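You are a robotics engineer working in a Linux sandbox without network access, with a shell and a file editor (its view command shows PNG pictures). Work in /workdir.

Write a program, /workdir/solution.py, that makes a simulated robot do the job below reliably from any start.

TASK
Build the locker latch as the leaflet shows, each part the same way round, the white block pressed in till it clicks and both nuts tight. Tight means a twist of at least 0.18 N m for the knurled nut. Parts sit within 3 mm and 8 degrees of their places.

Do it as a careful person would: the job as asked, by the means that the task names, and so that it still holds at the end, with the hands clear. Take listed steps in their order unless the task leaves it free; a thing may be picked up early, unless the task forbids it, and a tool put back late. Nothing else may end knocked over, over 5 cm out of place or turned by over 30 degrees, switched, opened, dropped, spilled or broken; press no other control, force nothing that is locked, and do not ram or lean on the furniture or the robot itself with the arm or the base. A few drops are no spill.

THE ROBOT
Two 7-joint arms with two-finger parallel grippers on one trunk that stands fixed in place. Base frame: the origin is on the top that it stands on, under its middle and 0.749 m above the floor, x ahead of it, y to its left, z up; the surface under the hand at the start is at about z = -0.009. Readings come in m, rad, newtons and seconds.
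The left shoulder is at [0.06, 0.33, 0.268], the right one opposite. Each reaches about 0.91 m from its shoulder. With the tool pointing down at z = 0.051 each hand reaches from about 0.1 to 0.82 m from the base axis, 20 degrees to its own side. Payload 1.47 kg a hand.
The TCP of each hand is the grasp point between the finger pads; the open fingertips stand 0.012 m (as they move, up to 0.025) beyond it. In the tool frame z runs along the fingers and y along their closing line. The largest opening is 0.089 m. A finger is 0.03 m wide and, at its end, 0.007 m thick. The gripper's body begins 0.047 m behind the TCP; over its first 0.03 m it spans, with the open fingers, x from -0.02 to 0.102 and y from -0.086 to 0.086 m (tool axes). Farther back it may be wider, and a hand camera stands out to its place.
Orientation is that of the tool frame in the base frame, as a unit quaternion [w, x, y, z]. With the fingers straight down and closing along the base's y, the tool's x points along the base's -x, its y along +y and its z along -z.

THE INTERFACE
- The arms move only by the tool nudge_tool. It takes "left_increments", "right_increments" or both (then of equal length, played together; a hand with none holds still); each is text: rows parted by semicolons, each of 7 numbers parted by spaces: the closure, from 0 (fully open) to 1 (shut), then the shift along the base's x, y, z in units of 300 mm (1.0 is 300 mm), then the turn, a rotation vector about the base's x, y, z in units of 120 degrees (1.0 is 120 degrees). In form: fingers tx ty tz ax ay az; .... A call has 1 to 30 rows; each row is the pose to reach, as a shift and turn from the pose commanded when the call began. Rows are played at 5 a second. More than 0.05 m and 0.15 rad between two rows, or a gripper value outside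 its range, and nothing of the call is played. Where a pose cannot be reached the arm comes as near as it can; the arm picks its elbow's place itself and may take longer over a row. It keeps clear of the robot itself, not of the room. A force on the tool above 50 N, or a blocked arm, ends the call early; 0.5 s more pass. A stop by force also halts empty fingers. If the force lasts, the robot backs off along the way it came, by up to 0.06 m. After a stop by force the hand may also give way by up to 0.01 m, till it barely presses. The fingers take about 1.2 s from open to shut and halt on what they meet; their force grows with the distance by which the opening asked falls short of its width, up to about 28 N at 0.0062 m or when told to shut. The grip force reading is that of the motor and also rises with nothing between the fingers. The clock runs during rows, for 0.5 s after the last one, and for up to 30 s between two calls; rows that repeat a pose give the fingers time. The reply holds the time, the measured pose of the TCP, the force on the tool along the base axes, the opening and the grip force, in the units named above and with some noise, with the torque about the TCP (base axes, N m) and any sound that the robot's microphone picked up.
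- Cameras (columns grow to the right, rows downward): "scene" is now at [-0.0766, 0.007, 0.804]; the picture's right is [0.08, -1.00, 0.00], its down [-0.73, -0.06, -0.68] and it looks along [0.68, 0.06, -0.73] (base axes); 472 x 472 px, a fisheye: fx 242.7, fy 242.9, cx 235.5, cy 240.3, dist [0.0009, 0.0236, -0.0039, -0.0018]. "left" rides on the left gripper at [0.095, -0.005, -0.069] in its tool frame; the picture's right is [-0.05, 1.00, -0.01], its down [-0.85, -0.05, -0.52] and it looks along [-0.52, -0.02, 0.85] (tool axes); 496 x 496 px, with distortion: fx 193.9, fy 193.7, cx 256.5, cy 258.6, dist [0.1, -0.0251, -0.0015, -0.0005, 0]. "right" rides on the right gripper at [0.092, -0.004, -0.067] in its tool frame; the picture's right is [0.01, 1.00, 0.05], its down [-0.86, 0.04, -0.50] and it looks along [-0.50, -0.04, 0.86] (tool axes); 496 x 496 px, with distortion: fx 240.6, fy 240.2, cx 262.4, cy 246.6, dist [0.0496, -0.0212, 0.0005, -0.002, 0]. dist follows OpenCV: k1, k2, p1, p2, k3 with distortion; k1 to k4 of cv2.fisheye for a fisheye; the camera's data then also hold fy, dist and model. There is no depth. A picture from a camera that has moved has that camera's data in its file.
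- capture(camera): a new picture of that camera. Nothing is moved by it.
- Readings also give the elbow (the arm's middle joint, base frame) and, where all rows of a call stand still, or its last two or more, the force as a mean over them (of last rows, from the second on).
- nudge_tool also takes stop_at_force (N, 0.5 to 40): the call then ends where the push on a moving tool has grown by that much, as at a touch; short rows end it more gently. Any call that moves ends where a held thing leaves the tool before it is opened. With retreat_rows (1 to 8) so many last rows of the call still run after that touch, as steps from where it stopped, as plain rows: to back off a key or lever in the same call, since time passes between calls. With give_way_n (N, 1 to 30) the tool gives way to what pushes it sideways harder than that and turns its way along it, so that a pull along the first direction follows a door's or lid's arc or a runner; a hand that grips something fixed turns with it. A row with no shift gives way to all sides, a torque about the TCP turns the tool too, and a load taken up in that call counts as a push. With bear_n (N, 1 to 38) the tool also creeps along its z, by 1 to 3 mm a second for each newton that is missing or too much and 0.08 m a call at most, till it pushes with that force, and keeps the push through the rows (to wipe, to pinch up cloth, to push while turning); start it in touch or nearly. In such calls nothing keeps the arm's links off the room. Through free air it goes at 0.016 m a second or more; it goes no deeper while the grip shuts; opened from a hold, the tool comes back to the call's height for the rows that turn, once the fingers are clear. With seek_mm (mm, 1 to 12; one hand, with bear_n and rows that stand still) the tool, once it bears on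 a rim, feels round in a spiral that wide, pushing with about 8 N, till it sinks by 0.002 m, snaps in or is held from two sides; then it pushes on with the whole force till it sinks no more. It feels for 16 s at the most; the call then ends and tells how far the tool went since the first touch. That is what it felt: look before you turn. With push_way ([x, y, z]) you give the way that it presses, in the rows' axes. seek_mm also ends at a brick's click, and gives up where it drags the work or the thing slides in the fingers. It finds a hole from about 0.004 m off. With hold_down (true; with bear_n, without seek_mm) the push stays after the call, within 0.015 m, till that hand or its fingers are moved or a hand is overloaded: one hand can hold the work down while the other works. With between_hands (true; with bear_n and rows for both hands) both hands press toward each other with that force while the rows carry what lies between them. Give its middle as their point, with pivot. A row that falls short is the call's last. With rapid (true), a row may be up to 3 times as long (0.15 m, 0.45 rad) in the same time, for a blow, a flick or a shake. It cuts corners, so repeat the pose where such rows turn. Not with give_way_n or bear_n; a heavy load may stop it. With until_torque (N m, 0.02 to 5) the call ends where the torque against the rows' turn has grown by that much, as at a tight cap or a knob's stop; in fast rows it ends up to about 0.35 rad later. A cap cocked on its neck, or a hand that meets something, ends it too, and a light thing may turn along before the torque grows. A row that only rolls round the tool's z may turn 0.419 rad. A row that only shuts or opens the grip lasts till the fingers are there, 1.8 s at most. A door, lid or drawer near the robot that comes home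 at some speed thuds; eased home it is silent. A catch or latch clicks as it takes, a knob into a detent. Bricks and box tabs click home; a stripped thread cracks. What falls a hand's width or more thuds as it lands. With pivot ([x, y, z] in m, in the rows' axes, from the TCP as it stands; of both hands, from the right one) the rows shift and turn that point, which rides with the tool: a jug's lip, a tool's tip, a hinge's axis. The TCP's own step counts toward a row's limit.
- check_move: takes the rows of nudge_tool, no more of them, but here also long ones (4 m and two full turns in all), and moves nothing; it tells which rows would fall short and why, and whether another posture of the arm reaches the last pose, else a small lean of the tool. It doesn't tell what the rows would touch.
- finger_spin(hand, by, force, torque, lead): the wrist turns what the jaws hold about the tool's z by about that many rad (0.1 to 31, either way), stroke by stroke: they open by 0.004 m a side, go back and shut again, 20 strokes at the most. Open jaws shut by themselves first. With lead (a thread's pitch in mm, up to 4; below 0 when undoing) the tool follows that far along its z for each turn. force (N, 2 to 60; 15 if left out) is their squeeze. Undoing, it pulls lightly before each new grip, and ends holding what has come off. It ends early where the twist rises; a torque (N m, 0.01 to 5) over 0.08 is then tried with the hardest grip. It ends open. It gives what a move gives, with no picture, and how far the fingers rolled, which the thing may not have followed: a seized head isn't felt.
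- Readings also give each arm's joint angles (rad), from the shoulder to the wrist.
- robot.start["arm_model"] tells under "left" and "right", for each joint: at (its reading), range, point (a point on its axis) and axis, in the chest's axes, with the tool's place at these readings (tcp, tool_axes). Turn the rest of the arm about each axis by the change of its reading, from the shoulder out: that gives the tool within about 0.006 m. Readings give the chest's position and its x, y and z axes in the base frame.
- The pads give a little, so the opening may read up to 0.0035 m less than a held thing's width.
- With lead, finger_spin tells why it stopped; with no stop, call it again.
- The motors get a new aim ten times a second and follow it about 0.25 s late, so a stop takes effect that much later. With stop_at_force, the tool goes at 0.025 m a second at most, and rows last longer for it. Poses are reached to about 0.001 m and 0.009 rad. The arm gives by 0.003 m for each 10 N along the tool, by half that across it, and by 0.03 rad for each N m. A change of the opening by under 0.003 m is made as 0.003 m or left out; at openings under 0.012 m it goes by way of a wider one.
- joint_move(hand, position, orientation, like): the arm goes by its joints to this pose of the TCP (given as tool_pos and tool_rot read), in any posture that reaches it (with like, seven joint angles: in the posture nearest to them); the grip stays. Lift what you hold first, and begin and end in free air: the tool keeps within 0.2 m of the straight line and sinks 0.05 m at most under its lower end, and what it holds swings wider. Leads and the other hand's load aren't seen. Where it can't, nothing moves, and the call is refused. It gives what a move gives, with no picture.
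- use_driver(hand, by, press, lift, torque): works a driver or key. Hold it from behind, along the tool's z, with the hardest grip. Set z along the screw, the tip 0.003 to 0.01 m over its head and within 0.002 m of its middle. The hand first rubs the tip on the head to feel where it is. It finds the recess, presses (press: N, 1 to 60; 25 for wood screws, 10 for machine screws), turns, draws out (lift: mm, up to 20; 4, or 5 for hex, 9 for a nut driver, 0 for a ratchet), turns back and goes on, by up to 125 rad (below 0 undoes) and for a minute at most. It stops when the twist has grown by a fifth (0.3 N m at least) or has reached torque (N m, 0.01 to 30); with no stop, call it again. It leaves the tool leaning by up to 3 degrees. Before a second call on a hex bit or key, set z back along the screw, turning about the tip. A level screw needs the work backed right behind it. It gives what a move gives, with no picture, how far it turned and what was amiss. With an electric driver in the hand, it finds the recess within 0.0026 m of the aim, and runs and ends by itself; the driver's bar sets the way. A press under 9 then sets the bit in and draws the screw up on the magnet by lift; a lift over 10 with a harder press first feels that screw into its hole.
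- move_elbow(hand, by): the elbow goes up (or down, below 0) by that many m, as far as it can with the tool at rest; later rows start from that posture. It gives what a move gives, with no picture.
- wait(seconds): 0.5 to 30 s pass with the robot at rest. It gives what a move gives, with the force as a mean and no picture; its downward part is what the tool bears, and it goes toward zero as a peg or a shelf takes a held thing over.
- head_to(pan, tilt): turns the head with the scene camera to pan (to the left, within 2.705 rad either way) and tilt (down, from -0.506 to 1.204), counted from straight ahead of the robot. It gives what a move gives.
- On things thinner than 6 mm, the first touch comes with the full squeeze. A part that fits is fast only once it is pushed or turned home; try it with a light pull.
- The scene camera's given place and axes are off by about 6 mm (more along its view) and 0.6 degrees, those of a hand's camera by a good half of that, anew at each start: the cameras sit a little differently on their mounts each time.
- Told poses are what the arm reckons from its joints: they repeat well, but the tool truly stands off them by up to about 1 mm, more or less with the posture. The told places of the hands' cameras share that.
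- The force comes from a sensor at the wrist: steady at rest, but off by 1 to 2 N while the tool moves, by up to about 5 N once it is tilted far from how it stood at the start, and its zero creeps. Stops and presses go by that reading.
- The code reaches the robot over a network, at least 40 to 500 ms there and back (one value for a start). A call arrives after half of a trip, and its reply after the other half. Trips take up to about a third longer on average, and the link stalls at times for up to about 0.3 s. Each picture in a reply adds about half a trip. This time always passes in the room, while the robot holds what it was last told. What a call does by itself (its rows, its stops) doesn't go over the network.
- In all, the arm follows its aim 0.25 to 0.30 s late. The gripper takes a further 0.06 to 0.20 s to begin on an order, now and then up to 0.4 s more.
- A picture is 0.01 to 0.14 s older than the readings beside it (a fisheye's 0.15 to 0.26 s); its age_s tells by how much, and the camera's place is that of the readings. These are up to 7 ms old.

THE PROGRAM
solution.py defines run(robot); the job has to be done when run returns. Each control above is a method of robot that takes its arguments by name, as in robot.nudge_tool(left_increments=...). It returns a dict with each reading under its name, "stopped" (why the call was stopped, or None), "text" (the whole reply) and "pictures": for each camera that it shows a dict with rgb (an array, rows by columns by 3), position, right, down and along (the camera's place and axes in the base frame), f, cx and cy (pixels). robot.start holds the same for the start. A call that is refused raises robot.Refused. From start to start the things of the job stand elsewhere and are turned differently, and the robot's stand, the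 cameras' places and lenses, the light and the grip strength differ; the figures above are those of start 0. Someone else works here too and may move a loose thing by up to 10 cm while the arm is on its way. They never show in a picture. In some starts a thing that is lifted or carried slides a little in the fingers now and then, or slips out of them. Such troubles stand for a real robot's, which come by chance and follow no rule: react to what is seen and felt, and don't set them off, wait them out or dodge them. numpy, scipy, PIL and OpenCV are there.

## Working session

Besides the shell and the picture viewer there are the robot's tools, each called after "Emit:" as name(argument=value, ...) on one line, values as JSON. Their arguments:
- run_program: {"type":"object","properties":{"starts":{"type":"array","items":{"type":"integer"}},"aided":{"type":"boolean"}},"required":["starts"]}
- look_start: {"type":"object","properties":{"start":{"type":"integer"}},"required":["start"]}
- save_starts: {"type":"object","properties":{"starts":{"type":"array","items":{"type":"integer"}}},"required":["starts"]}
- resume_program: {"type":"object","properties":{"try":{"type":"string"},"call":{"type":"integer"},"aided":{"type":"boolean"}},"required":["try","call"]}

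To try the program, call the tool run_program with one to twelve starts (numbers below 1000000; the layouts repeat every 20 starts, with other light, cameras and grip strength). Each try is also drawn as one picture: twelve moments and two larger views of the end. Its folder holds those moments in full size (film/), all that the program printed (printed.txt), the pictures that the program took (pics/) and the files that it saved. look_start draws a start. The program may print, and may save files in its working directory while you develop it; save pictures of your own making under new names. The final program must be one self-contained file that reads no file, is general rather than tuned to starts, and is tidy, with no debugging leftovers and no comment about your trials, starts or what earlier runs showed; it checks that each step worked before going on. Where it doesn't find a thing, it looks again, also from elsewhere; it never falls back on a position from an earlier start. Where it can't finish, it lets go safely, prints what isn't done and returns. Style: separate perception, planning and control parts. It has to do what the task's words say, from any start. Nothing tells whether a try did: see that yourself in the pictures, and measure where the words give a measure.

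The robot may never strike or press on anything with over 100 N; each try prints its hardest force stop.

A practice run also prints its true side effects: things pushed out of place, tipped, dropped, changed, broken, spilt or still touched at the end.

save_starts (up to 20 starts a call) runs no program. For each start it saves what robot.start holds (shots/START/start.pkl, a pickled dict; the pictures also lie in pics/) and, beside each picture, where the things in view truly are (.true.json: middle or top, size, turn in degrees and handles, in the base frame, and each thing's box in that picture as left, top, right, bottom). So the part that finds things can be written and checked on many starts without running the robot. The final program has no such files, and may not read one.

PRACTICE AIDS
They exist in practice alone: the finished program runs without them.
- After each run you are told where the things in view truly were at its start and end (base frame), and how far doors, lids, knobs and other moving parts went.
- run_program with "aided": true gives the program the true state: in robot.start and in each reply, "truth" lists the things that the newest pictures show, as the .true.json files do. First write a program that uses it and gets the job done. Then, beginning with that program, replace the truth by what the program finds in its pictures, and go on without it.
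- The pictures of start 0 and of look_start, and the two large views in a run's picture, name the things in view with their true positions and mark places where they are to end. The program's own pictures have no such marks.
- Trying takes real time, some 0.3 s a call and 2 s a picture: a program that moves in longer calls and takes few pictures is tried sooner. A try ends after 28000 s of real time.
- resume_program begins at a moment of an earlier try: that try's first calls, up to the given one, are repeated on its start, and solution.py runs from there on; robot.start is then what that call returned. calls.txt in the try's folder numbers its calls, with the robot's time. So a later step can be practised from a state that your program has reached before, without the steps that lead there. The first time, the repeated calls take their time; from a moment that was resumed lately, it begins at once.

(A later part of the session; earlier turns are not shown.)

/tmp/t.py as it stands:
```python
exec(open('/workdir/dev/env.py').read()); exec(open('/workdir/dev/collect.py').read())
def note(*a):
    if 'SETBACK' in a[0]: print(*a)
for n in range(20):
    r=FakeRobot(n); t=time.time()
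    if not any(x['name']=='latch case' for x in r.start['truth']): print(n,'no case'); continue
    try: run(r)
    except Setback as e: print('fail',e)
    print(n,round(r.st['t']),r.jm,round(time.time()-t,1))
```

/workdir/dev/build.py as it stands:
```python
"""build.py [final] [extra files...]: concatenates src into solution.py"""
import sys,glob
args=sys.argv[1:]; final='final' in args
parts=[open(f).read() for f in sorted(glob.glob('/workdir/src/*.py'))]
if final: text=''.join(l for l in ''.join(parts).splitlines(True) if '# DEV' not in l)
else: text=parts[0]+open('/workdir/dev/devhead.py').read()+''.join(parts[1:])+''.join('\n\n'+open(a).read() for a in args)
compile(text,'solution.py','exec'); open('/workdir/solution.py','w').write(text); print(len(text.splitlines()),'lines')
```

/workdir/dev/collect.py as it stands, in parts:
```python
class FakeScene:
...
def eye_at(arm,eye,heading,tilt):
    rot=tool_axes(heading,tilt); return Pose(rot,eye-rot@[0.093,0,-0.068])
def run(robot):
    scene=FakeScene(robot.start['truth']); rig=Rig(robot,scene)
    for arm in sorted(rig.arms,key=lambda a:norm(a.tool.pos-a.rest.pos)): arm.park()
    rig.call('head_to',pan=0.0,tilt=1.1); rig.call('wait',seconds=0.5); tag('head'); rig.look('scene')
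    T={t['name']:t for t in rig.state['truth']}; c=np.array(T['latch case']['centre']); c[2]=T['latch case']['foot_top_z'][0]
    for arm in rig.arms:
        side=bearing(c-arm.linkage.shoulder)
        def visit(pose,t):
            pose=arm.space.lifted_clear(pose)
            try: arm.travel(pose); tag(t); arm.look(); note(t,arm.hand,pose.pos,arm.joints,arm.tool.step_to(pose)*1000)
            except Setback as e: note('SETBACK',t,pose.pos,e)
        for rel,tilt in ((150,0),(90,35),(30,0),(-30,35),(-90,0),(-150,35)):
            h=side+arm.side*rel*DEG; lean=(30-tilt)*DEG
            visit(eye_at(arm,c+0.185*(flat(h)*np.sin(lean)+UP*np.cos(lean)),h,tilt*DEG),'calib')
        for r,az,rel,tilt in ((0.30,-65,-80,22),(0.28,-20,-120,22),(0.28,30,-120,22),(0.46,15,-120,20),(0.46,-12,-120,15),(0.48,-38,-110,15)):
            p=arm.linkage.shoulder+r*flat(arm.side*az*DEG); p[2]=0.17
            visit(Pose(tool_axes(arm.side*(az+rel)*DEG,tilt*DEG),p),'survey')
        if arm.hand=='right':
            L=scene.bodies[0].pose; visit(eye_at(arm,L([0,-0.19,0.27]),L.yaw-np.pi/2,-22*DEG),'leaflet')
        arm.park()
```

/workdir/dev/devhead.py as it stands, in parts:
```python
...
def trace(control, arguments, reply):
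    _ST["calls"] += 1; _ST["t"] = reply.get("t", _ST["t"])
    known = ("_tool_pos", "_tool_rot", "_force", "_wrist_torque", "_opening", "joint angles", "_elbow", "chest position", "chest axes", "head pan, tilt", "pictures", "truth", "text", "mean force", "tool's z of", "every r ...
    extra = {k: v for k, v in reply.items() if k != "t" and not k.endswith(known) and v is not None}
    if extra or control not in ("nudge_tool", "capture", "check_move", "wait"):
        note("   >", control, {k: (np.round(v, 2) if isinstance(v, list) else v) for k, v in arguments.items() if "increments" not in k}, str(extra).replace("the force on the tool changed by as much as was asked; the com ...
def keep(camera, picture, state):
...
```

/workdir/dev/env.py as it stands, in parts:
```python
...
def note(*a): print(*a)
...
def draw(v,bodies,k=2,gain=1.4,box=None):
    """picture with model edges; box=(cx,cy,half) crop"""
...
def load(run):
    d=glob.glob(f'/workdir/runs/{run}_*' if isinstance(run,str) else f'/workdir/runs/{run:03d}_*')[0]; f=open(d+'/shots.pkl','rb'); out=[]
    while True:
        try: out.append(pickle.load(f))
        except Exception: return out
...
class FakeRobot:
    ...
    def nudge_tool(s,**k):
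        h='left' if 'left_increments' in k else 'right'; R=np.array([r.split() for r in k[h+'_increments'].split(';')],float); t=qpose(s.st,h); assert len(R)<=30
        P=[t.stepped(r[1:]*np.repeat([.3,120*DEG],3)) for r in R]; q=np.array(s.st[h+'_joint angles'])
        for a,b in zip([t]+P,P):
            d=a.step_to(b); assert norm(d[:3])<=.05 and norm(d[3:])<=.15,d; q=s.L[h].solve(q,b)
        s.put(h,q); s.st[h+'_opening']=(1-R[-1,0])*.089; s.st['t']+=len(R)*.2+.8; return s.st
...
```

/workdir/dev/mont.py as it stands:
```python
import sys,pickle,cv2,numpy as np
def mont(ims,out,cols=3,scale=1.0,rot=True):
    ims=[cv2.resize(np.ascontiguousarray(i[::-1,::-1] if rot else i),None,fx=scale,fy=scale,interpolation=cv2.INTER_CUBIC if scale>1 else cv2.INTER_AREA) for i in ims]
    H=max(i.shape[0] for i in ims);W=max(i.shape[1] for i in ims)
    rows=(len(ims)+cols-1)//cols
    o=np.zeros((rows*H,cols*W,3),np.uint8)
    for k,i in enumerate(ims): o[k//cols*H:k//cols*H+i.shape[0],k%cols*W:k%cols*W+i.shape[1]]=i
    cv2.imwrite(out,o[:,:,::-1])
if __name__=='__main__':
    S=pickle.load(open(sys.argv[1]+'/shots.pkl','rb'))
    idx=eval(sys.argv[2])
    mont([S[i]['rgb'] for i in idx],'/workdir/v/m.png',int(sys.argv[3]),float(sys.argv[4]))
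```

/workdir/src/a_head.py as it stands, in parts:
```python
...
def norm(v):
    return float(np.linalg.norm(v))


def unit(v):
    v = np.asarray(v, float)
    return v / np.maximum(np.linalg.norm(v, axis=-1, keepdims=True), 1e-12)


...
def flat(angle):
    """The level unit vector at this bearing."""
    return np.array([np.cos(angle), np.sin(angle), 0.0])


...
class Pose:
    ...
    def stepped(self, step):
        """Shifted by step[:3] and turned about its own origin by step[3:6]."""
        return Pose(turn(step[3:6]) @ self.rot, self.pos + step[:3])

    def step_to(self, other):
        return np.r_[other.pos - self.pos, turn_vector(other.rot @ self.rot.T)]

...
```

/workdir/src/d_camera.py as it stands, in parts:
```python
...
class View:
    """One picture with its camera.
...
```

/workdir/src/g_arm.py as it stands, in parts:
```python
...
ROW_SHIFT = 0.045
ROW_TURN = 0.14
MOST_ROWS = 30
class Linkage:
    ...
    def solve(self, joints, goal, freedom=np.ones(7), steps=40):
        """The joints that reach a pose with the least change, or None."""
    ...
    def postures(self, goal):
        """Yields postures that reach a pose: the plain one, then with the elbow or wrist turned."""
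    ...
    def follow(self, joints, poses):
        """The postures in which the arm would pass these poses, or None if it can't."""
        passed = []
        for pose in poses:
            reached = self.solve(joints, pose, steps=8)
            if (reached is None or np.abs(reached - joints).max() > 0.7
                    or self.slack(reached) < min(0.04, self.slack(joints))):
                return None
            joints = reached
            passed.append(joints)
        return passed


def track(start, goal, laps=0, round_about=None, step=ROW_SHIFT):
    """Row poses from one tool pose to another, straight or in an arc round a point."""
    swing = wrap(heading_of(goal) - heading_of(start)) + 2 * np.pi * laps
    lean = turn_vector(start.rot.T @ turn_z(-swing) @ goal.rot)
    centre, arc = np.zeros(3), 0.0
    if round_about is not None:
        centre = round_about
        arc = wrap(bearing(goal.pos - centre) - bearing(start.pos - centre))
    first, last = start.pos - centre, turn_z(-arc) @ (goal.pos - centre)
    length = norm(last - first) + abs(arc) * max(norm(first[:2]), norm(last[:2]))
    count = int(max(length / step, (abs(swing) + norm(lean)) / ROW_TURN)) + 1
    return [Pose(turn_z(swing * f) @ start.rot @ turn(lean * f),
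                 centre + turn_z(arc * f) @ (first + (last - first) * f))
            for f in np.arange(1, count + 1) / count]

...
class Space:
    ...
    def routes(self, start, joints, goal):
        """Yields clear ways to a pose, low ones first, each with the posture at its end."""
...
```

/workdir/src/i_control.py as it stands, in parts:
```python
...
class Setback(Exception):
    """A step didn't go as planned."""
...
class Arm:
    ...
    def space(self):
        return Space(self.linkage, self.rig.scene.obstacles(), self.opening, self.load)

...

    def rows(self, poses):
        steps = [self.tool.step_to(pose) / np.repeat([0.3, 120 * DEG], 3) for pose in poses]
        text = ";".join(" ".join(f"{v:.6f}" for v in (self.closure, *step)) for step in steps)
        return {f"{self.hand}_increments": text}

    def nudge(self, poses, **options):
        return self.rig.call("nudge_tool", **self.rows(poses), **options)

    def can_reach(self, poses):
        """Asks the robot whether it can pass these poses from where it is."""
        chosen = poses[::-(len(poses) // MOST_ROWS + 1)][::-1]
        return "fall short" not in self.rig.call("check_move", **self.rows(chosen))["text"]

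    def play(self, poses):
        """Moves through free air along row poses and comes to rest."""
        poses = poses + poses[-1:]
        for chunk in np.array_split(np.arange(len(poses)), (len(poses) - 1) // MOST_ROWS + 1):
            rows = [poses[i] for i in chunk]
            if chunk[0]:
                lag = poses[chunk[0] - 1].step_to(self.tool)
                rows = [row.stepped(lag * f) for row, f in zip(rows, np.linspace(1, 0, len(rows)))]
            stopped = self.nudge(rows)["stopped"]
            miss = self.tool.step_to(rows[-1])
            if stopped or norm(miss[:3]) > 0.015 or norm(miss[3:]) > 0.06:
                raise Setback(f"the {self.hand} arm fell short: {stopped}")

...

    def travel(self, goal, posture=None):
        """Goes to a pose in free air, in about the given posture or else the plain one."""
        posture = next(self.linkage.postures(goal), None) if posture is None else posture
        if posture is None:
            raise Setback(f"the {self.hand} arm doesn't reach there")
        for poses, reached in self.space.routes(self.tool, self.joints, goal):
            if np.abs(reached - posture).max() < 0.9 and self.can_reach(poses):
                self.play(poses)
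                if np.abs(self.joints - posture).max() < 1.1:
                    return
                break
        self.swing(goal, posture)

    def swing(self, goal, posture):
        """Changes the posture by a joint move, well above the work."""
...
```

```bash
cd /workdir
python3 - <<'E'
s=open('src/i_control.py').read()
s=s.replace('''            if chunk[0]:
                lag = poses[chunk[0] - 1].step_to(self.tool)
                rows = [row.stepped(lag * f) for row, f in zip(rows, np.linspace(1, 0, len(rows)))]
''','')
s=s.replace('''        self.swing(goal, posture)

''','''        note("swing", self.hand, self.joints, posture)  # DEV
        self.swing(goal, posture)

''',1)
open('src/i_control.py','w').write(s)
s=open('src/g_arm.py').read().replace("ROW_TURN = 0.14","ROW_TURN = 0.132"); open('src/g_arm.py','w').write(s)
s=open('dev/env.py').read().replace("q=s.L[h].solve(q,b)","q2=s.L[h].solve(q,b); q=q2 if q2 is not None else (print('IKFAIL',q,b.pos),q)[1]"); open('dev/env.py','w').write(s)
E
sed -i "s/if 'SETBACK' in a\[0\]/if a[0] in ('SETBACK','swing')/" /tmp/t.py; python3 /tmp/t.py 2>&1 | head -70
```

```text
0 no case
swing left [ 0.09 -0.8  -0.36  2.38 -0.26  1.53 -1.38] [ 0.69 -0.17  0.    2.65  0.    0.66  2.62]
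swing left [ 0.96 -0.18 -0.28  2.65 -0.08  0.66  0.58] [ 0.55 -0.4   0.    3.01  1.51  0.36 -2.07]
swing right [ 0.76  0.53  0.71  1.81 -0.9   1.37  2.4 ] [ 1.02  0.32  0.    2.04 -0.    0.78  0.52]
swing right [ 1.02  0.32  0.    2.04 -0.    0.78  0.52] [ 0.95  0.13  0.    2.46  1.51  0.33 -2.01]
1 112 4 1.3
swing left [ 0.45  0.42  0.84  2.16 -0.93  1.23  2.58] [ 0.86  0.07  0.    2.38 -0.    0.69  0.52]
swing left [ 1.56  0.09 -0.7   2.38  0.09  0.69 -1.64] [ 0.7   0.66  0.    1.56  0.21  1.5  -2.85]
2 102 2 1.1
swing left [ 0.48  0.4   0.81  2.17 -0.91  1.21  2.57] [0.86 0.07 0.   2.39 0.   0.68 0.52]
swing left [ 1.58  0.09 -0.72  2.39  0.09  0.69 -1.64] [ 0.7   0.65  0.    1.58  0.21  1.49 -2.86]
swing right [ 0.51  0.44  0.8   2.13 -0.93  1.23  2.57] [ 0.88  0.1   0.    2.35 -0.    0.69  0.52]
swing right [ 0.71 -0.45 -0.55  2.59  0.08  1.18 -2.25] [-0.74 -0.38  0.    2.58  0.3   1.22 -2.45]
3 111 4 1.3
4 93 0 0.9
swing left [-0.09 -0.36  0.84  2.7   0.41  0.73  2.31] [ 1.19  0.03  0.    2.51 -0.65  1.01  2.51]
swing left [ 1.28 -0.3  -0.6   2.71 -0.26  0.7   0.72] [-0.17 -0.02  0.    2.95 -1.72 -0.61  0.38]
swing left [-0.1  -0.02 -0.08  2.95 -1.72 -0.61  0.38] [ 0.71 -0.25  0.    2.72 -0.    0.68 -1.57]
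swing right [ 0.29  0.43  0.83  2.04 -0.42  0.85  0.82] [ 0.99  0.11  0.    2.48  1.49  0.33 -2.  ]
5 119 4 1.4
swing left [ 0.41 -0.11  0.33  2.56  0.06  0.69  0.48] [ 0.62 -0.32  0.    2.92  1.5   0.35 -2.05]
swing right [-0.51 -0.73  0.03  2.39  0.02  1.48 -1.71] [ 0.97  0.24  0.    2.13 -0.    0.77  2.62]
6 98 2 1.0
swing right [ 0.13 -0.81 -0.39  2.38 -0.28  1.53 -1.36] [0.91 0.01 0.   2.45 0.   0.68 2.62]
swing right [ 0.94  0.01 -0.03  2.45  0.    0.68  0.52] [ 0.8  -0.17  0.    2.8   1.58  0.34 -2.12]
7 100 2 1.0
swing left [ 0.82  0.54  0.7   1.69 -0.89  1.45  2.32] [ 1.05  0.37  0.    1.95 -0.    0.82  0.52]
swing left [ 1.05  0.37  0.    1.95 -0.    0.83  0.52] [ 0.98  0.17  0.    2.4   1.44  0.33 -1.94]
IKFAIL [ 0.87  1.04  0.06  0.88  0.19  1.73 -2.69] [ 0.37 -0.16  0.08]
IKFAIL [ 0.87  1.04  0.06  0.88  0.19  1.73 -2.69] [ 0.37 -0.16  0.08]
SETBACK calib [ 0.37 -0.16  0.08] the left arm fell short: None
swing right [-0.19 -0.74 -0.18  2.39 -0.12  1.49 -1.54] [ 0.63 -0.25  0.    2.71  0.    0.68  2.62]
swing right [ 0.97 -0.27 -0.35  2.71 -0.14  0.68  0.63] [-0.24 -0.02  0.    2.94 -1.72 -0.61  0.39]
swing right [-0.17 -0.02 -0.07  2.94 -1.72 -0.61  0.39] [ 0.63 -0.25  0.    2.71  0.    0.68 -1.57]
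8 117 5 1.4
swing left [-0.05 -0.77 -0.27  2.39 -0.19  1.5  -1.46] [ 0.91 -0.1   0.    2.57  0.    0.68  2.62]
swing left [ 1.1  -0.11 -0.19  2.57 -0.03  0.68  0.55] [ 0.79 -0.32  0.    2.93  1.52  0.35 -2.07]
swing right [ 0.59  0.42  0.86  2.15 -0.93  1.24  2.57] [1.01 0.07 0.   2.36 0.   0.71 0.52]
swing right [ 1.71  0.09 -0.7   2.36  0.09  0.71 -1.64] [ 0.85  0.66  0.    1.54  0.21  1.52 -2.85]
9 114 4 1.3
swing left [-0.02 -0.77 -0.3   2.39 -0.2   1.51 -1.44] [ 0.67 -0.33  0.    2.8   0.    0.67  2.62]
swing left [ 1.06 -0.36 -0.42  2.8  -0.23  0.68  0.69] [-0.33 -0.04  0.    3.02 -1.76 -0.62  0.28]
swing left [-0.25 -0.04 -0.08  3.02 -1.76 -0.62  0.28] [ 0.67 -0.33  0.    2.81  0.    0.67 -1.57]
swing right [-0.25 -0.74 -0.14  2.39 -0.1   1.48 -1.57] [ 1.11  0.36  0.    1.98 -0.    0.8   2.62]
swing right [ 0.89  0.37  0.23  1.98 -0.11  0.8   0.6 ] [ 1.03  0.17  0.    2.42  1.49  0.33 -1.99]
swing right [ 1.14  0.15 -0.34  1.9  -0.38  1.05 -1.58] [-0.46 -0.73  0.    2.39 -0.    1.48 -1.68]
10 118 6 1.5
11 no case
12 94 0 0.8
swing left [-0.13 -0.38  0.83  2.74  0.44  0.72  2.29] [ 1.13  0.02  0.    2.55 -0.65  1.    2.53]
swing left [ 1.24 -0.33 -0.62  2.75 -0.3   0.69  0.75] [-0.28 -0.02  0.    2.99 -1.7  -0.61  0.3 ]
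swing left [-0.2  -0.02 -0.08  2.99 -1.7  -0.61  0.3 ] [ 0.65 -0.27  0.    2.76 -0.    0.66 -1.57]
swing right [ 0.36  0.5   0.78  1.95 -0.46  0.88  0.84] [ 1.    0.18  0.    2.41  1.48  0.33 -1.98]
13 119 4 1.4
swing left [ 0.58  0.42  0.78  2.12 -0.91  1.23  2.55] [0.93 0.1  0.   2.33 0.   0.71 0.52]
swing left [ 0.77 -0.46 -0.6   2.59  0.06  1.18 -2.23] [-0.74 -0.38  0.    2.58  0.3   1.22 -2.45]
swing right [ 0.13 -0.56 -0.82  2.59 -0.08  1.18 -2.09] [-0.39  0.19  0.    1.97  0.29  1.21 -2.36]
14 109 3 1.1
swing right [ 0.07 -0.79 -0.35  2.38 -0.25  1.52 -1.39] [ 0.93 -0.02  0.    2.48 -0.    0.68  2.62]
swing right [ 1.01 -0.03 -0.08  2.49 -0.    0.68  0.53] [ 0.82 -0.22  0.    2.84  1.56  0.35 -2.11]
15 99 2 1.0
swing left [ 0.24 -0.26  0.82  2.65  0.3   0.7   2.39] [ 1.48  0.08  0.    2.46 -0.66  1.01  2.49]
swing left [ 1.66 -0.23 -0.64  2.66 -0.22  0.68  0.69] [ 0.89 -0.42  0.    3.02  1.47  0.37 -2.04]
swing right [ 0.18 -0.82 -0.42  2.38 -0.3   1.54 -1.32] [ 1.12 -0.01  0.    2.46 -0.    0.68  2.62]
swing right [ 1.17 -0.01 -0.05  2.47 -0.    0.68  0.52] [ 1.01 -0.2   0.    2.82  1.57  0.35 -2.11]
16 113 4 1.5
swing left [-0.16 -0.37  0.89  2.7   0.44  0.73  2.29] [ 1.16  0.03  0.    2.52 -0.65  1.01  2.52]
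swing left [ 1.26 -0.3  -0.6   2.72 -0.26  0.69  0.72] [-0.2  -0.01  0.    2.96 -1.7  -0.61  0.35]
swing left [-0.12 -0.01 -0.08  2.96 -1.7  -0.61  0.35] [ 0.69 -0.25  0.    2.72 -0.    0.67 -1.57]
swing right [ 0.81  0.46  0.7   1.76 -0.85  1.43  2.32] [1.06 0.32 0.   2.02 0.   0.79 0.52]
```

```bash
cd /workdir
python3 - <<'E'
s=open('src/g_arm.py').read()
s=s.replace('''        return passed

''','''        return passed

    def effort(self, joints, poses):
        """The worst strain on the way along these poses; infinite if it can't be gone."""
        passed = self.follow(joints, poses)
        return np.inf if passed is None else max(map(self.strain, [joints, *passed]))

    def best_posture(self, goal, then=()):
        """The least effort for reaching a pose and going on from it, and the posture for that."""
        best = np.inf, None
        for joints in self.postures(goal):
            best = min(best, (self.effort(joints, then), joints), key=lambda pair: pair[0])
            if best[0] < 0.4:
                break
        return best

''',1)
open('src/g_arm.py','w').write(s)
s=open('src/i_control.py').read()
a=s.index("    def travel(self"); b=s.index('        note("swing"')
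s=s[:a]+'''    def travel(self, goal, then=()):
        """Goes to a pose in free air, in a posture from which the poses `then` can be passed."""
        least, posture = self.linkage.best_posture(goal, then)
        if posture is None:
            raise Setback(f"the {self.hand} arm doesn't reach there")
        for poses, reached in self.space.routes(self.tool, self.joints, goal):
            if self.linkage.effort(reached, then) < least + 0.6 and self.can_reach(poses):
                self.play(poses)
                note("   drift", self.joints - reached) if np.abs(self.joints - reached).max() > 0.3 else None  # DEV
                if self.linkage.effort(self.joints, then) < least + 1.0:
                    return
                break
'''+s[b:]
open('src/i_control.py','w').write(s)
s=open('dev/collect.py').read()
a=s.index("        for rel,tilt in ((150"); b=s.index("        for r,az,rel")
s=s[:a]+'''        for rel,tilts in ((-140,(8,0,-10)),(-85,(30,15,0)),(-30,(0,15,30)),(25,(38,20,0)),(85,(25,10,0)),(140,(0,10,-10))):
            def st(tilt):
                h=side+arm.side*rel*DEG; lean=(30-tilt)*DEG
                return eye_at(arm,c+0.185*(flat(h)*np.sin(lean)+UP*np.cos(lean)),h,tilt*DEG)
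            k=np.argmin([arm.linkage.best_posture(st(t))[0]+0.3*i for i,t in enumerate(tilts)])
            visit(st(tilts[k]),'calib')
'''+s[b:]
s=s.replace("((0.30,-65,-80,22),(0.28,-20,-120,22),(0.28,30,-120,22),(0.46,15,-120,20),(0.46,-12,-120,15),(0.48,-38,-110,15))","((0.31,-62,-80,22),(0.48,-38,-100,15),(0.46,-12,-110,15),(0.30,-15,-100,20),(0.30,35,-100,20),(0.46,18,-110,18))")
open('dev/collect.py','w').write(s)
E
python3 /tmp/t.py 2>&1 | head -70
```

```text
0 no case
swing left [ 1.6   0.33 -1.14  2.01  0.6   1.17 -2.23] [ 0.1   0.12  0.    2.07  0.27  1.09 -2.16]
swing right [ 1.07  0.32 -0.05  2.04  0.02  0.78 -0.54] [ 1.07  0.1   0.    2.49 -1.73  0.3   2.13]
swing right [ 0.26 -0.82 -1.03  2.62 -0.37  1.11 -1.52] [-0.44  0.14  0.    2.04  0.31  1.13 -2.2 ]
1 118 3 1.1
swing left [ 0.39 -0.91 -0.53  2.37 -0.41  1.6  -1.19] [ 0.8   0.17  0.    2.23  0.11  0.86 -2.58]
swing left [ 0.89  0.07 -0.03  2.38  0.    0.69 -0.53] [ 0.93 -0.16  0.    2.77 -1.79  0.31  2.22]
swing left [ 1.58  0.32 -1.11  2.01  0.58  1.16 -2.22] [ 0.1   0.12  0.    2.07  0.27  1.09 -2.16]
swing right [ 1.71 -0.71 -0.85  2.71 -0.16  0.92 -1.4 ] [ 0.56  0.15  0.    2.03  0.29  1.05 -2.01]
2 116 4 1.1
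swing left [ 1.11  0.07 -0.25  2.39  0.03  0.69 -0.54] [ 0.94 -0.16  0.    2.78 -1.81  0.31  2.23]
swing left [ 1.58  0.32 -1.12  2.01  0.58  1.16 -2.22] [ 0.1   0.12  0.    2.07  0.27  1.09 -2.16]
swing right [ 0.15 -0.7  -0.93  2.63 -0.24  1.06 -1.64] [-0.44  0.14  0.    2.04  0.31  1.13 -2.2 ]
3 114 3 1.1
swing left [ 1.86 -0.84 -1.    2.7  -0.36  0.97 -1.23] [ 0.56  0.15  0.    2.03  0.29  1.05 -2.01]
swing right [ 1.42  0.01 -0.57  2.45  0.01  0.68 -0.53] [ 1.5   0.09  0.    2.86  1.35 -0.59 -0.32]
swing right [ 1.44  0.09  0.05  2.85  1.35 -0.6  -0.32] [ 1.13  0.1   0.    2.39 -0.59  0.83  2.21]
swing right [ 1.78 -0.77 -0.93  2.7  -0.26  0.94 -1.32] [ 0.56  0.15  0.    2.03  0.29  1.05 -2.01]
4 119 4 1.2
swing left [ 1.6   0.33 -1.14  2.01  0.6   1.17 -2.23] [ 0.1   0.12  0.    2.07  0.27  1.09 -2.16]
swing right [ 1.32  0.31 -0.27  2.06  0.11  0.79 -0.6 ] [ 1.11  0.07  0.    2.51 -1.71  0.3   2.11]
swing right [ 0.29 -0.84 -1.05  2.62 -0.4   1.12 -1.5 ] [-0.44  0.14  0.    2.04  0.31  1.13 -2.2 ]
5 120 3 1.2
swing left [ 1.87 -0.86 -1.    2.7  -0.38  0.97 -1.22] [ 0.56  0.15  0.    2.03  0.29  1.05 -2.01]
swing right [ 0.26 -0.81 -1.03  2.62 -0.37  1.1  -1.52] [-0.44  0.14  0.    2.04  0.31  1.13 -2.2 ]
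6 109 2 1.0
swing left [ 1.63  0.35 -1.17  2.01  0.62  1.18 -2.24] [ 0.1   0.1   0.    2.05  0.26  1.12 -2.16]
swing right [ 1.11  0.01 -0.2   2.45  0.    0.68 -0.53] [ 1.56  0.08  0.    2.85  1.37 -0.59 -0.35]
swing right [ 1.5   0.08  0.06  2.85  1.37 -0.59 -0.35] [ 1.19  0.1   0.    2.38 -0.59  0.84  2.2 ]
swing right [ 1.8  -0.78 -0.94  2.7  -0.28  0.94 -1.3 ] [ 0.56  0.15  0.    2.03  0.29  1.05 -2.01]
7 121 4 1.3
swing left [ 1.05  0.37 -0.    1.95  0.    0.83 -0.52] [ 1.1   0.14  0.    2.43 -1.66  0.29  2.06]
swing left [ 0.25 -0.79 -1.01  2.62 -0.34  1.09 -1.54] [-0.44  0.14  0.    2.04  0.31  1.13 -2.2 ]
swing right [ 0.16 -0.28  0.5   2.71  0.21  0.69  0.28] [ 0.98 -0.13  0.    2.64 -0.58  0.84  2.26]
swing right [ 1.92 -0.92 -1.05  2.69 -0.46  1.   -1.15] [ 0.56  0.15  0.    2.03  0.29  1.05 -2.01]
8 124 4 1.3
swing left [ 1.5   0.27 -1.01  2.02  0.53  1.13 -2.18] [ 0.1   0.09  0.    2.04  0.26  1.14 -2.15]
swing right [ 1.17  0.07 -0.16  2.36  0.02  0.71 -0.54] [ 1.08 -0.16  0.    2.77 -1.76  0.31  2.18]
swing right [ 1.64  0.37 -1.2   2.01  0.63  1.19 -2.25] [ 0.1   0.12  0.    2.07  0.27  1.09 -2.16]
9 120 3 1.2
swing left [ 0.3  -0.36  0.41  2.8   0.22  0.68  0.27] [ 1.04 -0.2   0.    2.72 -0.58  0.83  2.3 ]
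swing left [ 1.97 -0.98 -1.09  2.68 -0.53  1.03 -1.09] [ 0.56  0.15  0.    2.03  0.29  1.05 -2.01]
swing right [ 1.    0.36  0.11  1.99 -0.06  0.8  -0.49] [ 1.15  0.13  0.    2.45 -1.71  0.29  2.11]
swing right [ 0.32 -0.89 -1.07  2.61 -0.45  1.14 -1.45] [-0.44  0.14  0.    2.04  0.31  1.13 -2.2 ]
10 124 4 1.4
11 no case
swing left [ 1.66 -0.67 -0.8   2.71 -0.1   0.92 -1.45] [ 0.56  0.15  0.    2.03  0.29  1.05 -2.01]
swing right [ 1.19  0.03 -0.29  2.42  0.02  0.69 -0.54] [ 0.98 -0.2   0.    2.81 -1.79  0.31  2.21]
swing right [ 1.63  0.36 -1.18  2.01  0.62  1.18 -2.25] [ 0.1   0.12  0.    2.07  0.27  1.09 -2.16]
12 115 3 1.1
swing left [ 1.54  0.29 -1.06  2.01  0.55  1.15 -2.2 ] [ 0.1   0.12  0.    2.07  0.27  1.09 -2.16]
swing right [ 1.31  0.38 -0.25  1.97  0.13  0.81 -0.61] [ 1.12  0.14  0.    2.44 -1.71  0.29  2.11]
swing right [ 0.25 -0.8  -1.01  2.62 -0.35  1.1  -1.54] [-0.44  0.14  0.    2.04  0.31  1.13 -2.2 ]
13 120 3 1.3
swing left [ 0.18 -0.73 -0.96  2.63 -0.27  1.07 -1.61] [-0.44  0.14  0.    2.04  0.31  1.13 -2.2 ]
swing right [ 1.34 -0.01 -0.47  2.47 -0.01  0.69 -0.52] [ 1.53  0.06  0.    2.86  1.39 -0.59 -0.35]
swing right [ 1.47  0.06  0.06  2.86  1.39 -0.6  -0.36] [ 1.15  0.08  0.    2.4  -0.59  0.84  2.21]
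swing right [ 1.81 -0.79 -0.94  2.7  -0.29  0.94 -1.29] [ 0.56  0.15  0.    2.03  0.29  1.05 -2.01]
14 120 4 1.3
swing left [ 1.64  0.37 -1.2   2.    0.63  1.19 -2.25] [ 0.1   0.07  0.    2.    0.25  1.2  -2.14]
swing right [ 0.98 -0.03 -0.05  2.49 -0.    0.68 -0.52] [ 1.61  0.05  0.    2.88  1.39 -0.6  -0.34]
swing right [ 1.55  0.05  0.06  2.88  1.39 -0.6  -0.34] [ 1.22  0.07  0.    2.42 -0.59  0.84  2.21]
swing right [ 1.83 -0.81 -0.97  2.7  -0.32  0.95 -1.27] [ 0.56  0.15  0.    2.03  0.29  1.05 -2.01]
15 122 4 1.3
swing left [ 1.73 -0.72 -0.87  2.71 -0.19  0.93 -1.38] [ 0.56  0.15  0.    2.03  0.29  1.05 -2.01]
swing right [ 1.24 -0.01 -0.13  2.47 -0.    0.68 -0.52] [ 1.78  0.06  0.    2.86  1.38 -0.59 -0.35]
swing right [ 1.72  0.07  0.06  2.86  1.38 -0.6  -0.35] [ 1.4   0.08  0.    2.4  -0.59  0.84  2.21]
swing right [ 1.86 -0.84 -0.99  2.7  -0.36  0.96 -1.24] [ 0.56  0.15  0.    2.03  0.29  1.05 -2.01]
16 122 4 1.6
swing left [ 1.54  0.29 -1.06  2.01  0.55  1.15 -2.2 ] [ 0.1   0.12  0.    2.07  0.27  1.09 -2.16]
```

```bash
cd /workdir; sed -i 's/(25,(38,20,0)),(85,(25,10,0))/(25,(15,0)),(85,(30,15,0))/; s/(-30,(0,15,30))/(-30,(-10,0,15))/' dev/collect.py; python3 dev/build.py dev/collect.py
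```

```text
1098 lines
```

Emit:
run_program(starts=[0,1,2,3], aided=true)

```text
start 0: the program crashed; ended at 16 s after 9 calls; force stops 0; side effects: none; picture: runs/010_start0/film.png
truly, at the start (base frame, m): brass bush middle [0.204, 0.284, 0.0], turned 74.0 degrees; brass bush middle [0.285, 0.428, 0.011], turned -47.0 degrees; latch claw middle [0.1, 0.043, -0.003], turned 131.0 degrees; latch pawl middle [0.403, 0.462, 0.008], turned 176.0 degrees; solenoid middle [0.475, 0.337, 0.012], turned 82.0 degrees; door sensor middle [0.497, 0.277, 0.01], turned -97.0 degrees; door ejector middle [0.212, 0.345, -0.002], turned 89.0 degrees; relay circuit middle [0.525, 0.452, 0.011], turned -5.0 degrees; spacer middle [0.227, 0.027, 0.013], turned 116.0 degrees; latch cover middle [0.346, -0.104, 0.02], turned 79.0 degrees; terminal block middle [0.047, 0.08, -0.003], turned 94.0 degrees; knurled nut middle [0.114, -0.09, -0.002], turned 55.0 degrees; knurled nut middle [0.235, -0.143, 0.009], turned 81.0 degrees; red t-shirt middle [0.512, 0.599, 0.027], its own corners (two of the hem, then the upper outer ends) [[0.448, 0.621, -0.004], [0.506, 0.6, -0.004], [0.525, 0.503, -0.002], [0.471, 0.673, -0.005]], the middle of its top edge [0.606, 0.552, -0.004], 19% lying open; leaflet middle [0.602, 0.055, 0.123], turned -103.0 degrees; returns basket middle [0.519, 0.589, 0.021], turned -103.0 degrees
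truly, at the end (base frame, m): brass bush middle [0.204, 0.284, 0.0], turned 74.0 degrees; brass bush middle [0.285, 0.428, 0.011], turned -47.0 degrees; latch claw middle [0.1, 0.043, -0.003], turned 131.0 degrees; latch pawl middle [0.403, 0.462, 0.008], turned 176.0 degrees; solenoid middle [0.475, 0.337, 0.012], turned 82.0 degrees; door sensor middle [0.497, 0.277, 0.01], turned -97.0 degrees; door ejector middle [0.212, 0.345, -0.002], turned 89.0 degrees; relay circuit middle [0.525, 0.452, 0.011], turned -5.0 degrees; latch cover middle [0.346, -0.104, 0.02], turned 79.0 degrees; terminal block middle [0.047, 0.08, -0.003], turned 94.0 degrees; knurled nut middle [0.114, -0.09, -0.002], turned 55.0 degrees; red t-shirt middle [0.512, 0.599, 0.027], its own corners (two of the hem, then the upper outer ends) [[0.448, 0.621, -0.004], [0.506, 0.6, -0.004], [0.525, 0.503, -0.002], [0.471, 0.673, -0.005]], the middle of its top edge [0.606, 0.552, -0.004], 19% lying open; returns basket middle [0.519, 0.589, 0.021], turned -103.0 degrees
Traceback (most recent call last):
  File "solution.py", line 1080, in run
    T={t['name']:t for t in rig.state['truth']}; c=np.array(T['latch case']['centre']); c[2]=T['latch case']['foot_top_z'][0]
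                                                            ~^^^^^^^^^^^^^^
KeyError: 'latch case'

start 1: the program crashed; ended at 15 s after 9 calls; force stops 0; side effects: none; picture: runs/010_start1/film.png
truly, at the start (base frame, m): brass bush middle [0.225, 0.226, 0.0], turned 175.0 degrees; brass bush middle [0.293, 0.378, 0.012], turned 119.0 degrees; latch claw middle [0.323, 0.446, 0.008], turned 110.0 degrees; latch pawl middle [0.496, 0.267, 0.008], turned -13.0 degrees; solenoid middle [0.529, 0.407, 0.012], turned 50.0 degrees; door sensor middle [0.472, 0.197, 0.01], turned 47.0 degrees; door ejector middle [0.233, 0.336, -0.003], turned 163.0 degrees; relay circuit middle [0.332, 0.313, 0.012], turned 12.0 degrees; spacer middle [0.399, 0.007, 0.013], turned 170.0 degrees; latch cover middle [0.387, -0.13, 0.02], turned 69.0 degrees; terminal block middle [0.311, 0.248, 0.009], turned -177.0 degrees; knurled nut middle [0.131, -0.059, -0.002], turned 70.0 degrees; knurled nut middle [0.255, -0.121, 0.01], turned 173.0 degrees; leaflet middle [0.617, 0.023, 0.124], turned -95.0 degrees; latch kit board middle [0.362, 0.104, 0.001], turned -98.0 degrees; latch case middle [0.33, 0.108, 0.022], turned -98.0 degrees
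truly, at the end (base frame, m): brass bush middle [0.225, 0.226, 0.0], turned 175.0 degrees; brass bush middle [0.293, 0.378, 0.012], turned 119.0 degrees; latch claw middle [0.323, 0.446, 0.008], turned 110.0 degrees; latch pawl middle [0.496, 0.267, 0.008], turned -13.0 degrees; solenoid middle [0.529, 0.407, 0.012], turned 50.0 degrees; door sensor middle [0.472, 0.197, 0.01], turned 47.0 degrees; door ejector middle [0.233, 0.336, -0.003], turned 163.0 degrees; relay circuit middle [0.332, 0.313, 0.012], turned 12.0 degrees; spacer middle [0.399, 0.007, 0.013], turned 170.0 degrees; spacer middle [0.189, -0.225, 0.013], turned 112.0 degrees; latch cover middle [0.387, -0.13, 0.02], turned 69.0 degrees; terminal block middle [0.311, 0.248, 0.009], turned -177.0 degrees; knurled nut middle [0.131, -0.059, -0.002], turned 70.0 degrees; knurled nut middle [0.255, -0.121, 0.01], turned 173.0 degrees; red t-shirt middle [0.485, 0.6, 0.028], its own corners (two of the hem, then the upper outer ends) [[0.419, 0.616, -0.004], [0.479, 0.601, -0.003], [0.508, 0.508, 0.001], [0.437, 0.669, -0.004]], the middle of its top edge [0.584, 0.563, -0.003], 18% lying open; returns basket middle [0.493, 0.591, 0.022], turned -98.0 degrees
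Traceback (most recent call last):
  File "solution.py", line 1080, in run
    T={t['name']:t for t in rig.state['truth']}; c=np.array(T['latch case']['centre']); c[2]=T['latch case']['foot_top_z'][0]
                                                            ~^^^^^^^^^^^^^^
KeyError: 'latch case'

start 2: the program crashed; ended at 12 s after 7 calls; force stops 0; side effects: none; picture: runs/010_start2/film.png
truly, at the start (base frame, m): brass bush middle [0.286, 0.23, 0.012], turned -42.0 degrees; latch claw middle [0.515, 0.262, 0.009], turned -91.0 degrees; latch pawl middle [0.504, 0.357, 0.009], turned -125.0 degrees; solenoid middle [0.427, -0.103, 0.013], turned -170.0 degrees; door sensor middle [0.32, 0.329, 0.011], turned 6.0 degrees; door ejector middle [0.187, 0.157, -0.001], turned -1.0 degrees; relay circuit middle [0.336, 0.151, 0.012], turned 158.0 degrees; spacer middle [0.496, -0.156, 0.014], turned -117.0 degrees; spacer middle [0.246, -0.399, -0.002], turned -140.0 degrees; latch cover middle [0.393, -0.236, 0.021], turned 76.0 degrees; knurled nut middle [0.225, -0.29, 0.01], turned -82.0 degrees; knurled nut middle [0.291, -0.264, 0.01], turned -158.0 degrees; latch kit board middle [0.372, 0.003, 0.001], turned -97.0 degrees; latch case middle [0.339, 0.007, 0.023], turned -97.0 degrees; leaflet middle [0.638, 0.002, 0.124], turned -97.0 degrees; red t-shirt middle [0.487, 0.502, 0.029], its own corners (two of the hem, then the upper outer ends) [[0.421, 0.516, -0.003], [0.481, 0.503, -0.002], [0.511, 0.409, 0.002], [0.438, 0.57, -0.003]], the middle of its top edge [0.586, 0.466, -0.002], 18% lying open
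truly, at the end (base frame, m): brass bush middle [0.286, 0.23, 0.012], turned -42.0 degrees; latch claw middle [0.515, 0.262, 0.009], turned -91.0 degrees; latch pawl middle [0.504, 0.357, 0.009], turned -125.0 degrees; solenoid middle [0.427, -0.103, 0.013], turned -170.0 degrees; door sensor middle [0.32, 0.329, 0.011], turned 6.0 degrees; relay circuit middle [0.336, 0.151, 0.012], turned 158.0 degrees; spacer middle [0.496, -0.156, 0.014], turned -117.0 degrees; spacer middle [0.246, -0.399, -0.002], turned -140.0 degrees; latch cover middle [0.393, -0.236, 0.021], turned 76.0 degrees; knurled nut middle [0.225, -0.29, 0.01], turned -82.0 degrees; knurled nut middle [0.291, -0.264, 0.01], turned -158.0 degrees; red t-shirt middle [0.487, 0.502, 0.029], its own corners (two of the hem, then the upper outer ends) [[0.421, 0.516, -0.003], [0.481, 0.503, -0.002], [0.511, 0.409, 0.002], [0.438, 0.57, -0.003]], the middle of its top edge [0.586, 0.466, -0.002], 18% lying open; returns basket middle [0.495, 0.492, 0.026], turned -97.0 degrees
Traceback (most recent call last):
  File "solution.py", line 1080, in run
    T={t['name']:t for t in rig.state['truth']}; c=np.array(T['latch case']['centre']); c[2]=T['latch case']['foot_top_z'][0]
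                                                            ~^^^^^^^^^^^^^^
KeyError: 'latch case'

start 3: the program crashed; ended at 10 s after 7 calls; force stops 0; side effects: none; picture: runs/010_start3/film.png
truly, at the start (base frame, m): brass bush middle [0.212, 0.249, 0.0], turned 55.0 degrees; brass bush middle [0.289, 0.123, 0.011], turned -39.0 degrees; latch claw middle [0.366, 0.137, 0.008], turned -115.0 degrees; latch pawl middle [0.373, 0.312, 0.008], turned 48.0 degrees; solenoid middle [0.497, 0.272, 0.012], turned 28.0 degrees; door sensor middle [0.521, 0.171, 0.01], turned -131.0 degrees; door ejector middle [0.293, 0.309, 0.01], turned -16.0 degrees; relay circuit middle [0.503, 0.334, 0.011], turned 127.0 degrees; spacer middle [0.319, -0.382, 0.002], turned 119.0 degrees; latch cover middle [0.382, -0.218, 0.021], turned -8.0 degrees; terminal block middle [0.124, -0.107, -0.003], turned 40.0 degrees; knurled nut middle [0.202, -0.344, 0.01], turned 89.0 degrees; knurled nut middle [0.289, -0.304, 0.01], turned 71.0 degrees; latch case middle [0.337, 0.008, 0.022], turned -97.0 degrees; latch kit board middle [0.37, 0.003, 0.0], turned -97.0 degrees; leaflet middle [0.639, 0.002, 0.123], turned -99.0 degrees
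truly, at the end (base frame, m): brass bush middle [0.289, 0.123, 0.011], turned -39.0 degrees; latch claw middle [0.366, 0.137, 0.008], turned -115.0 degrees; latch pawl middle [0.373, 0.312, 0.008], turned 48.0 degrees; solenoid middle [0.497, 0.272, 0.012], turned 28.0 degrees; door sensor middle [0.521, 0.171, 0.01], turned -131.0 degrees; door ejector middle [0.293, 0.309, 0.01], turned -16.0 degrees; relay circuit middle [0.503, 0.334, 0.011], turned 127.0 degrees; spacer middle [0.319, -0.382, 0.002], turned 119.0 degrees; spacer middle [0.162, -0.199, 0.002], turned 5.0 degrees; latch cover middle [0.382, -0.218, 0.021], turned -8.0 degrees; terminal block middle [0.124, -0.107, -0.003], turned 40.0 degrees; knurled nut middle [0.202, -0.344, 0.01], turned 89.0 degrees; knurled nut middle [0.289, -0.304, 0.01], turned 71.0 degrees; red t-shirt middle [0.492, 0.5, 0.027], its own corners (two of the hem, then the upper outer ends) [[0.426, 0.515, -0.004], [0.486, 0.501, -0.004], [0.514, 0.406, -0.002], [0.444, 0.569, -0.004]], the middle of its top edge [0.591, 0.463, -0.004], 19% lying open; returns basket middle [0.5, 0.49, 0.023], turned -97.0 degrees
Traceback (most recent call last):
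  File "solution.py", line 1080, in run
    T={t['name']:t for t in rig.state['truth']}; c=np.array(T['latch case']['centre']); c[2]=T['latch case']['foot_top_z'][0]
                                                            ~^^^^^^^^^^^^^^
KeyError: 'latch case'
```

```bash
cd /workdir; ls runs; cat runs/*_start1/log.txt | cut -c1-200 | head -70
```

```text
002_start2
003_start0
004_start4
006_start24
007_start24
008_start24
009_start24
010_start0
010_start1
010_start2
010_start3
[0 c1 s0 r1]    > check_move {} {'left hand would fall short': "row 13, 14, 15, 16 (row 13: the arm would meet the robot's body; short by 0.001 m and 1.03 rad; another posture of the arm reaches the l
[0 c2 s0 r2]    > check_move {} {'left hand would fall short': "row 13, 14, 15, 16 (row 13: the arm would meet the robot's body; short by 0.001 m and 1.03 rad; another posture of the arm reaches the l
[0 c2 s0 r2] swing left [-0.97 -0.67  0.6   2.26  0.36  1.47  2.63] [-0.46 -0.73  0.    2.39  0.    1.48 -1.69]
[6 c3 s0 r5]    > joint_move {'hand': 'left', 'position': array([0.3 , 0.45, 0.32]), 'orientation': array([ 0.  ,  0.82, -0.57,  0.  ]), 'like': array([-0.46, -0.73,  0.  ,  2.39,  0.  ,  1.48, -1.69]
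[13 c7 s0 r9]    > head_to {'pan': 0.0, 'tilt': 1.1} {}
[14 c9 s0 r11]    > capture {'camera': 'scene'} {'taken': ''}
```

```bash
cd /workdir
python3 - <<'E'
s=open('src/i_control.py').read()
a=s.index("    def rows(self"); b=s.index("    def nudge(")
s=s[:a]+'''    def rows(self, poses):
        tool, rows, last = self.tool, [], np.zeros(3)
        for pose in poses:
            shift, spin = np.split(tool.step_to(pose), 2)
            last = min((spin + 2 * np.pi * k * unit(spin) for k in (0, -1, 1)), key=lambda v: norm(v - last))
            rows.append(" ".join(f"{v:.6f}" for v in (self.closure, *shift / 0.3, *last / (120 * DEG))))
        return {f"{self.hand}_increments": ";".join(rows)}

'''+s[b:]
s=s.replace("(len(poses) - 1) // MOST_ROWS + 1","(len(poses) - 1) // int(np.pi / ROW_TURN) + 1")
open('src/i_control.py','w').write(s)
s=open('dev/devhead.py').read().replace('"every row is in reach")','"every row is in reach", "taken")').replace('if "increments" not in k}','if "increments" not in k and k not in ("orientation", "like")}'); open('dev/devhead.py','w').write(s)
E
cat > /tmp/t.py <<'E'
exec(open('/workdir/dev/env.py').read())
ims=[]
for n in range(4):
    f=open(f'/workdir/runs/010_start{n}/shots.pkl','rb'); p=pickle.load(f); v=View(p,np.zeros(6))
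    ims.append(draw(v,ROBOT_STAND,1.7,1.2))
mont(ims,'/workdir/v/m.png',2,1,False)
E
python3 /tmp/t.py
```

```text
(no output)
```

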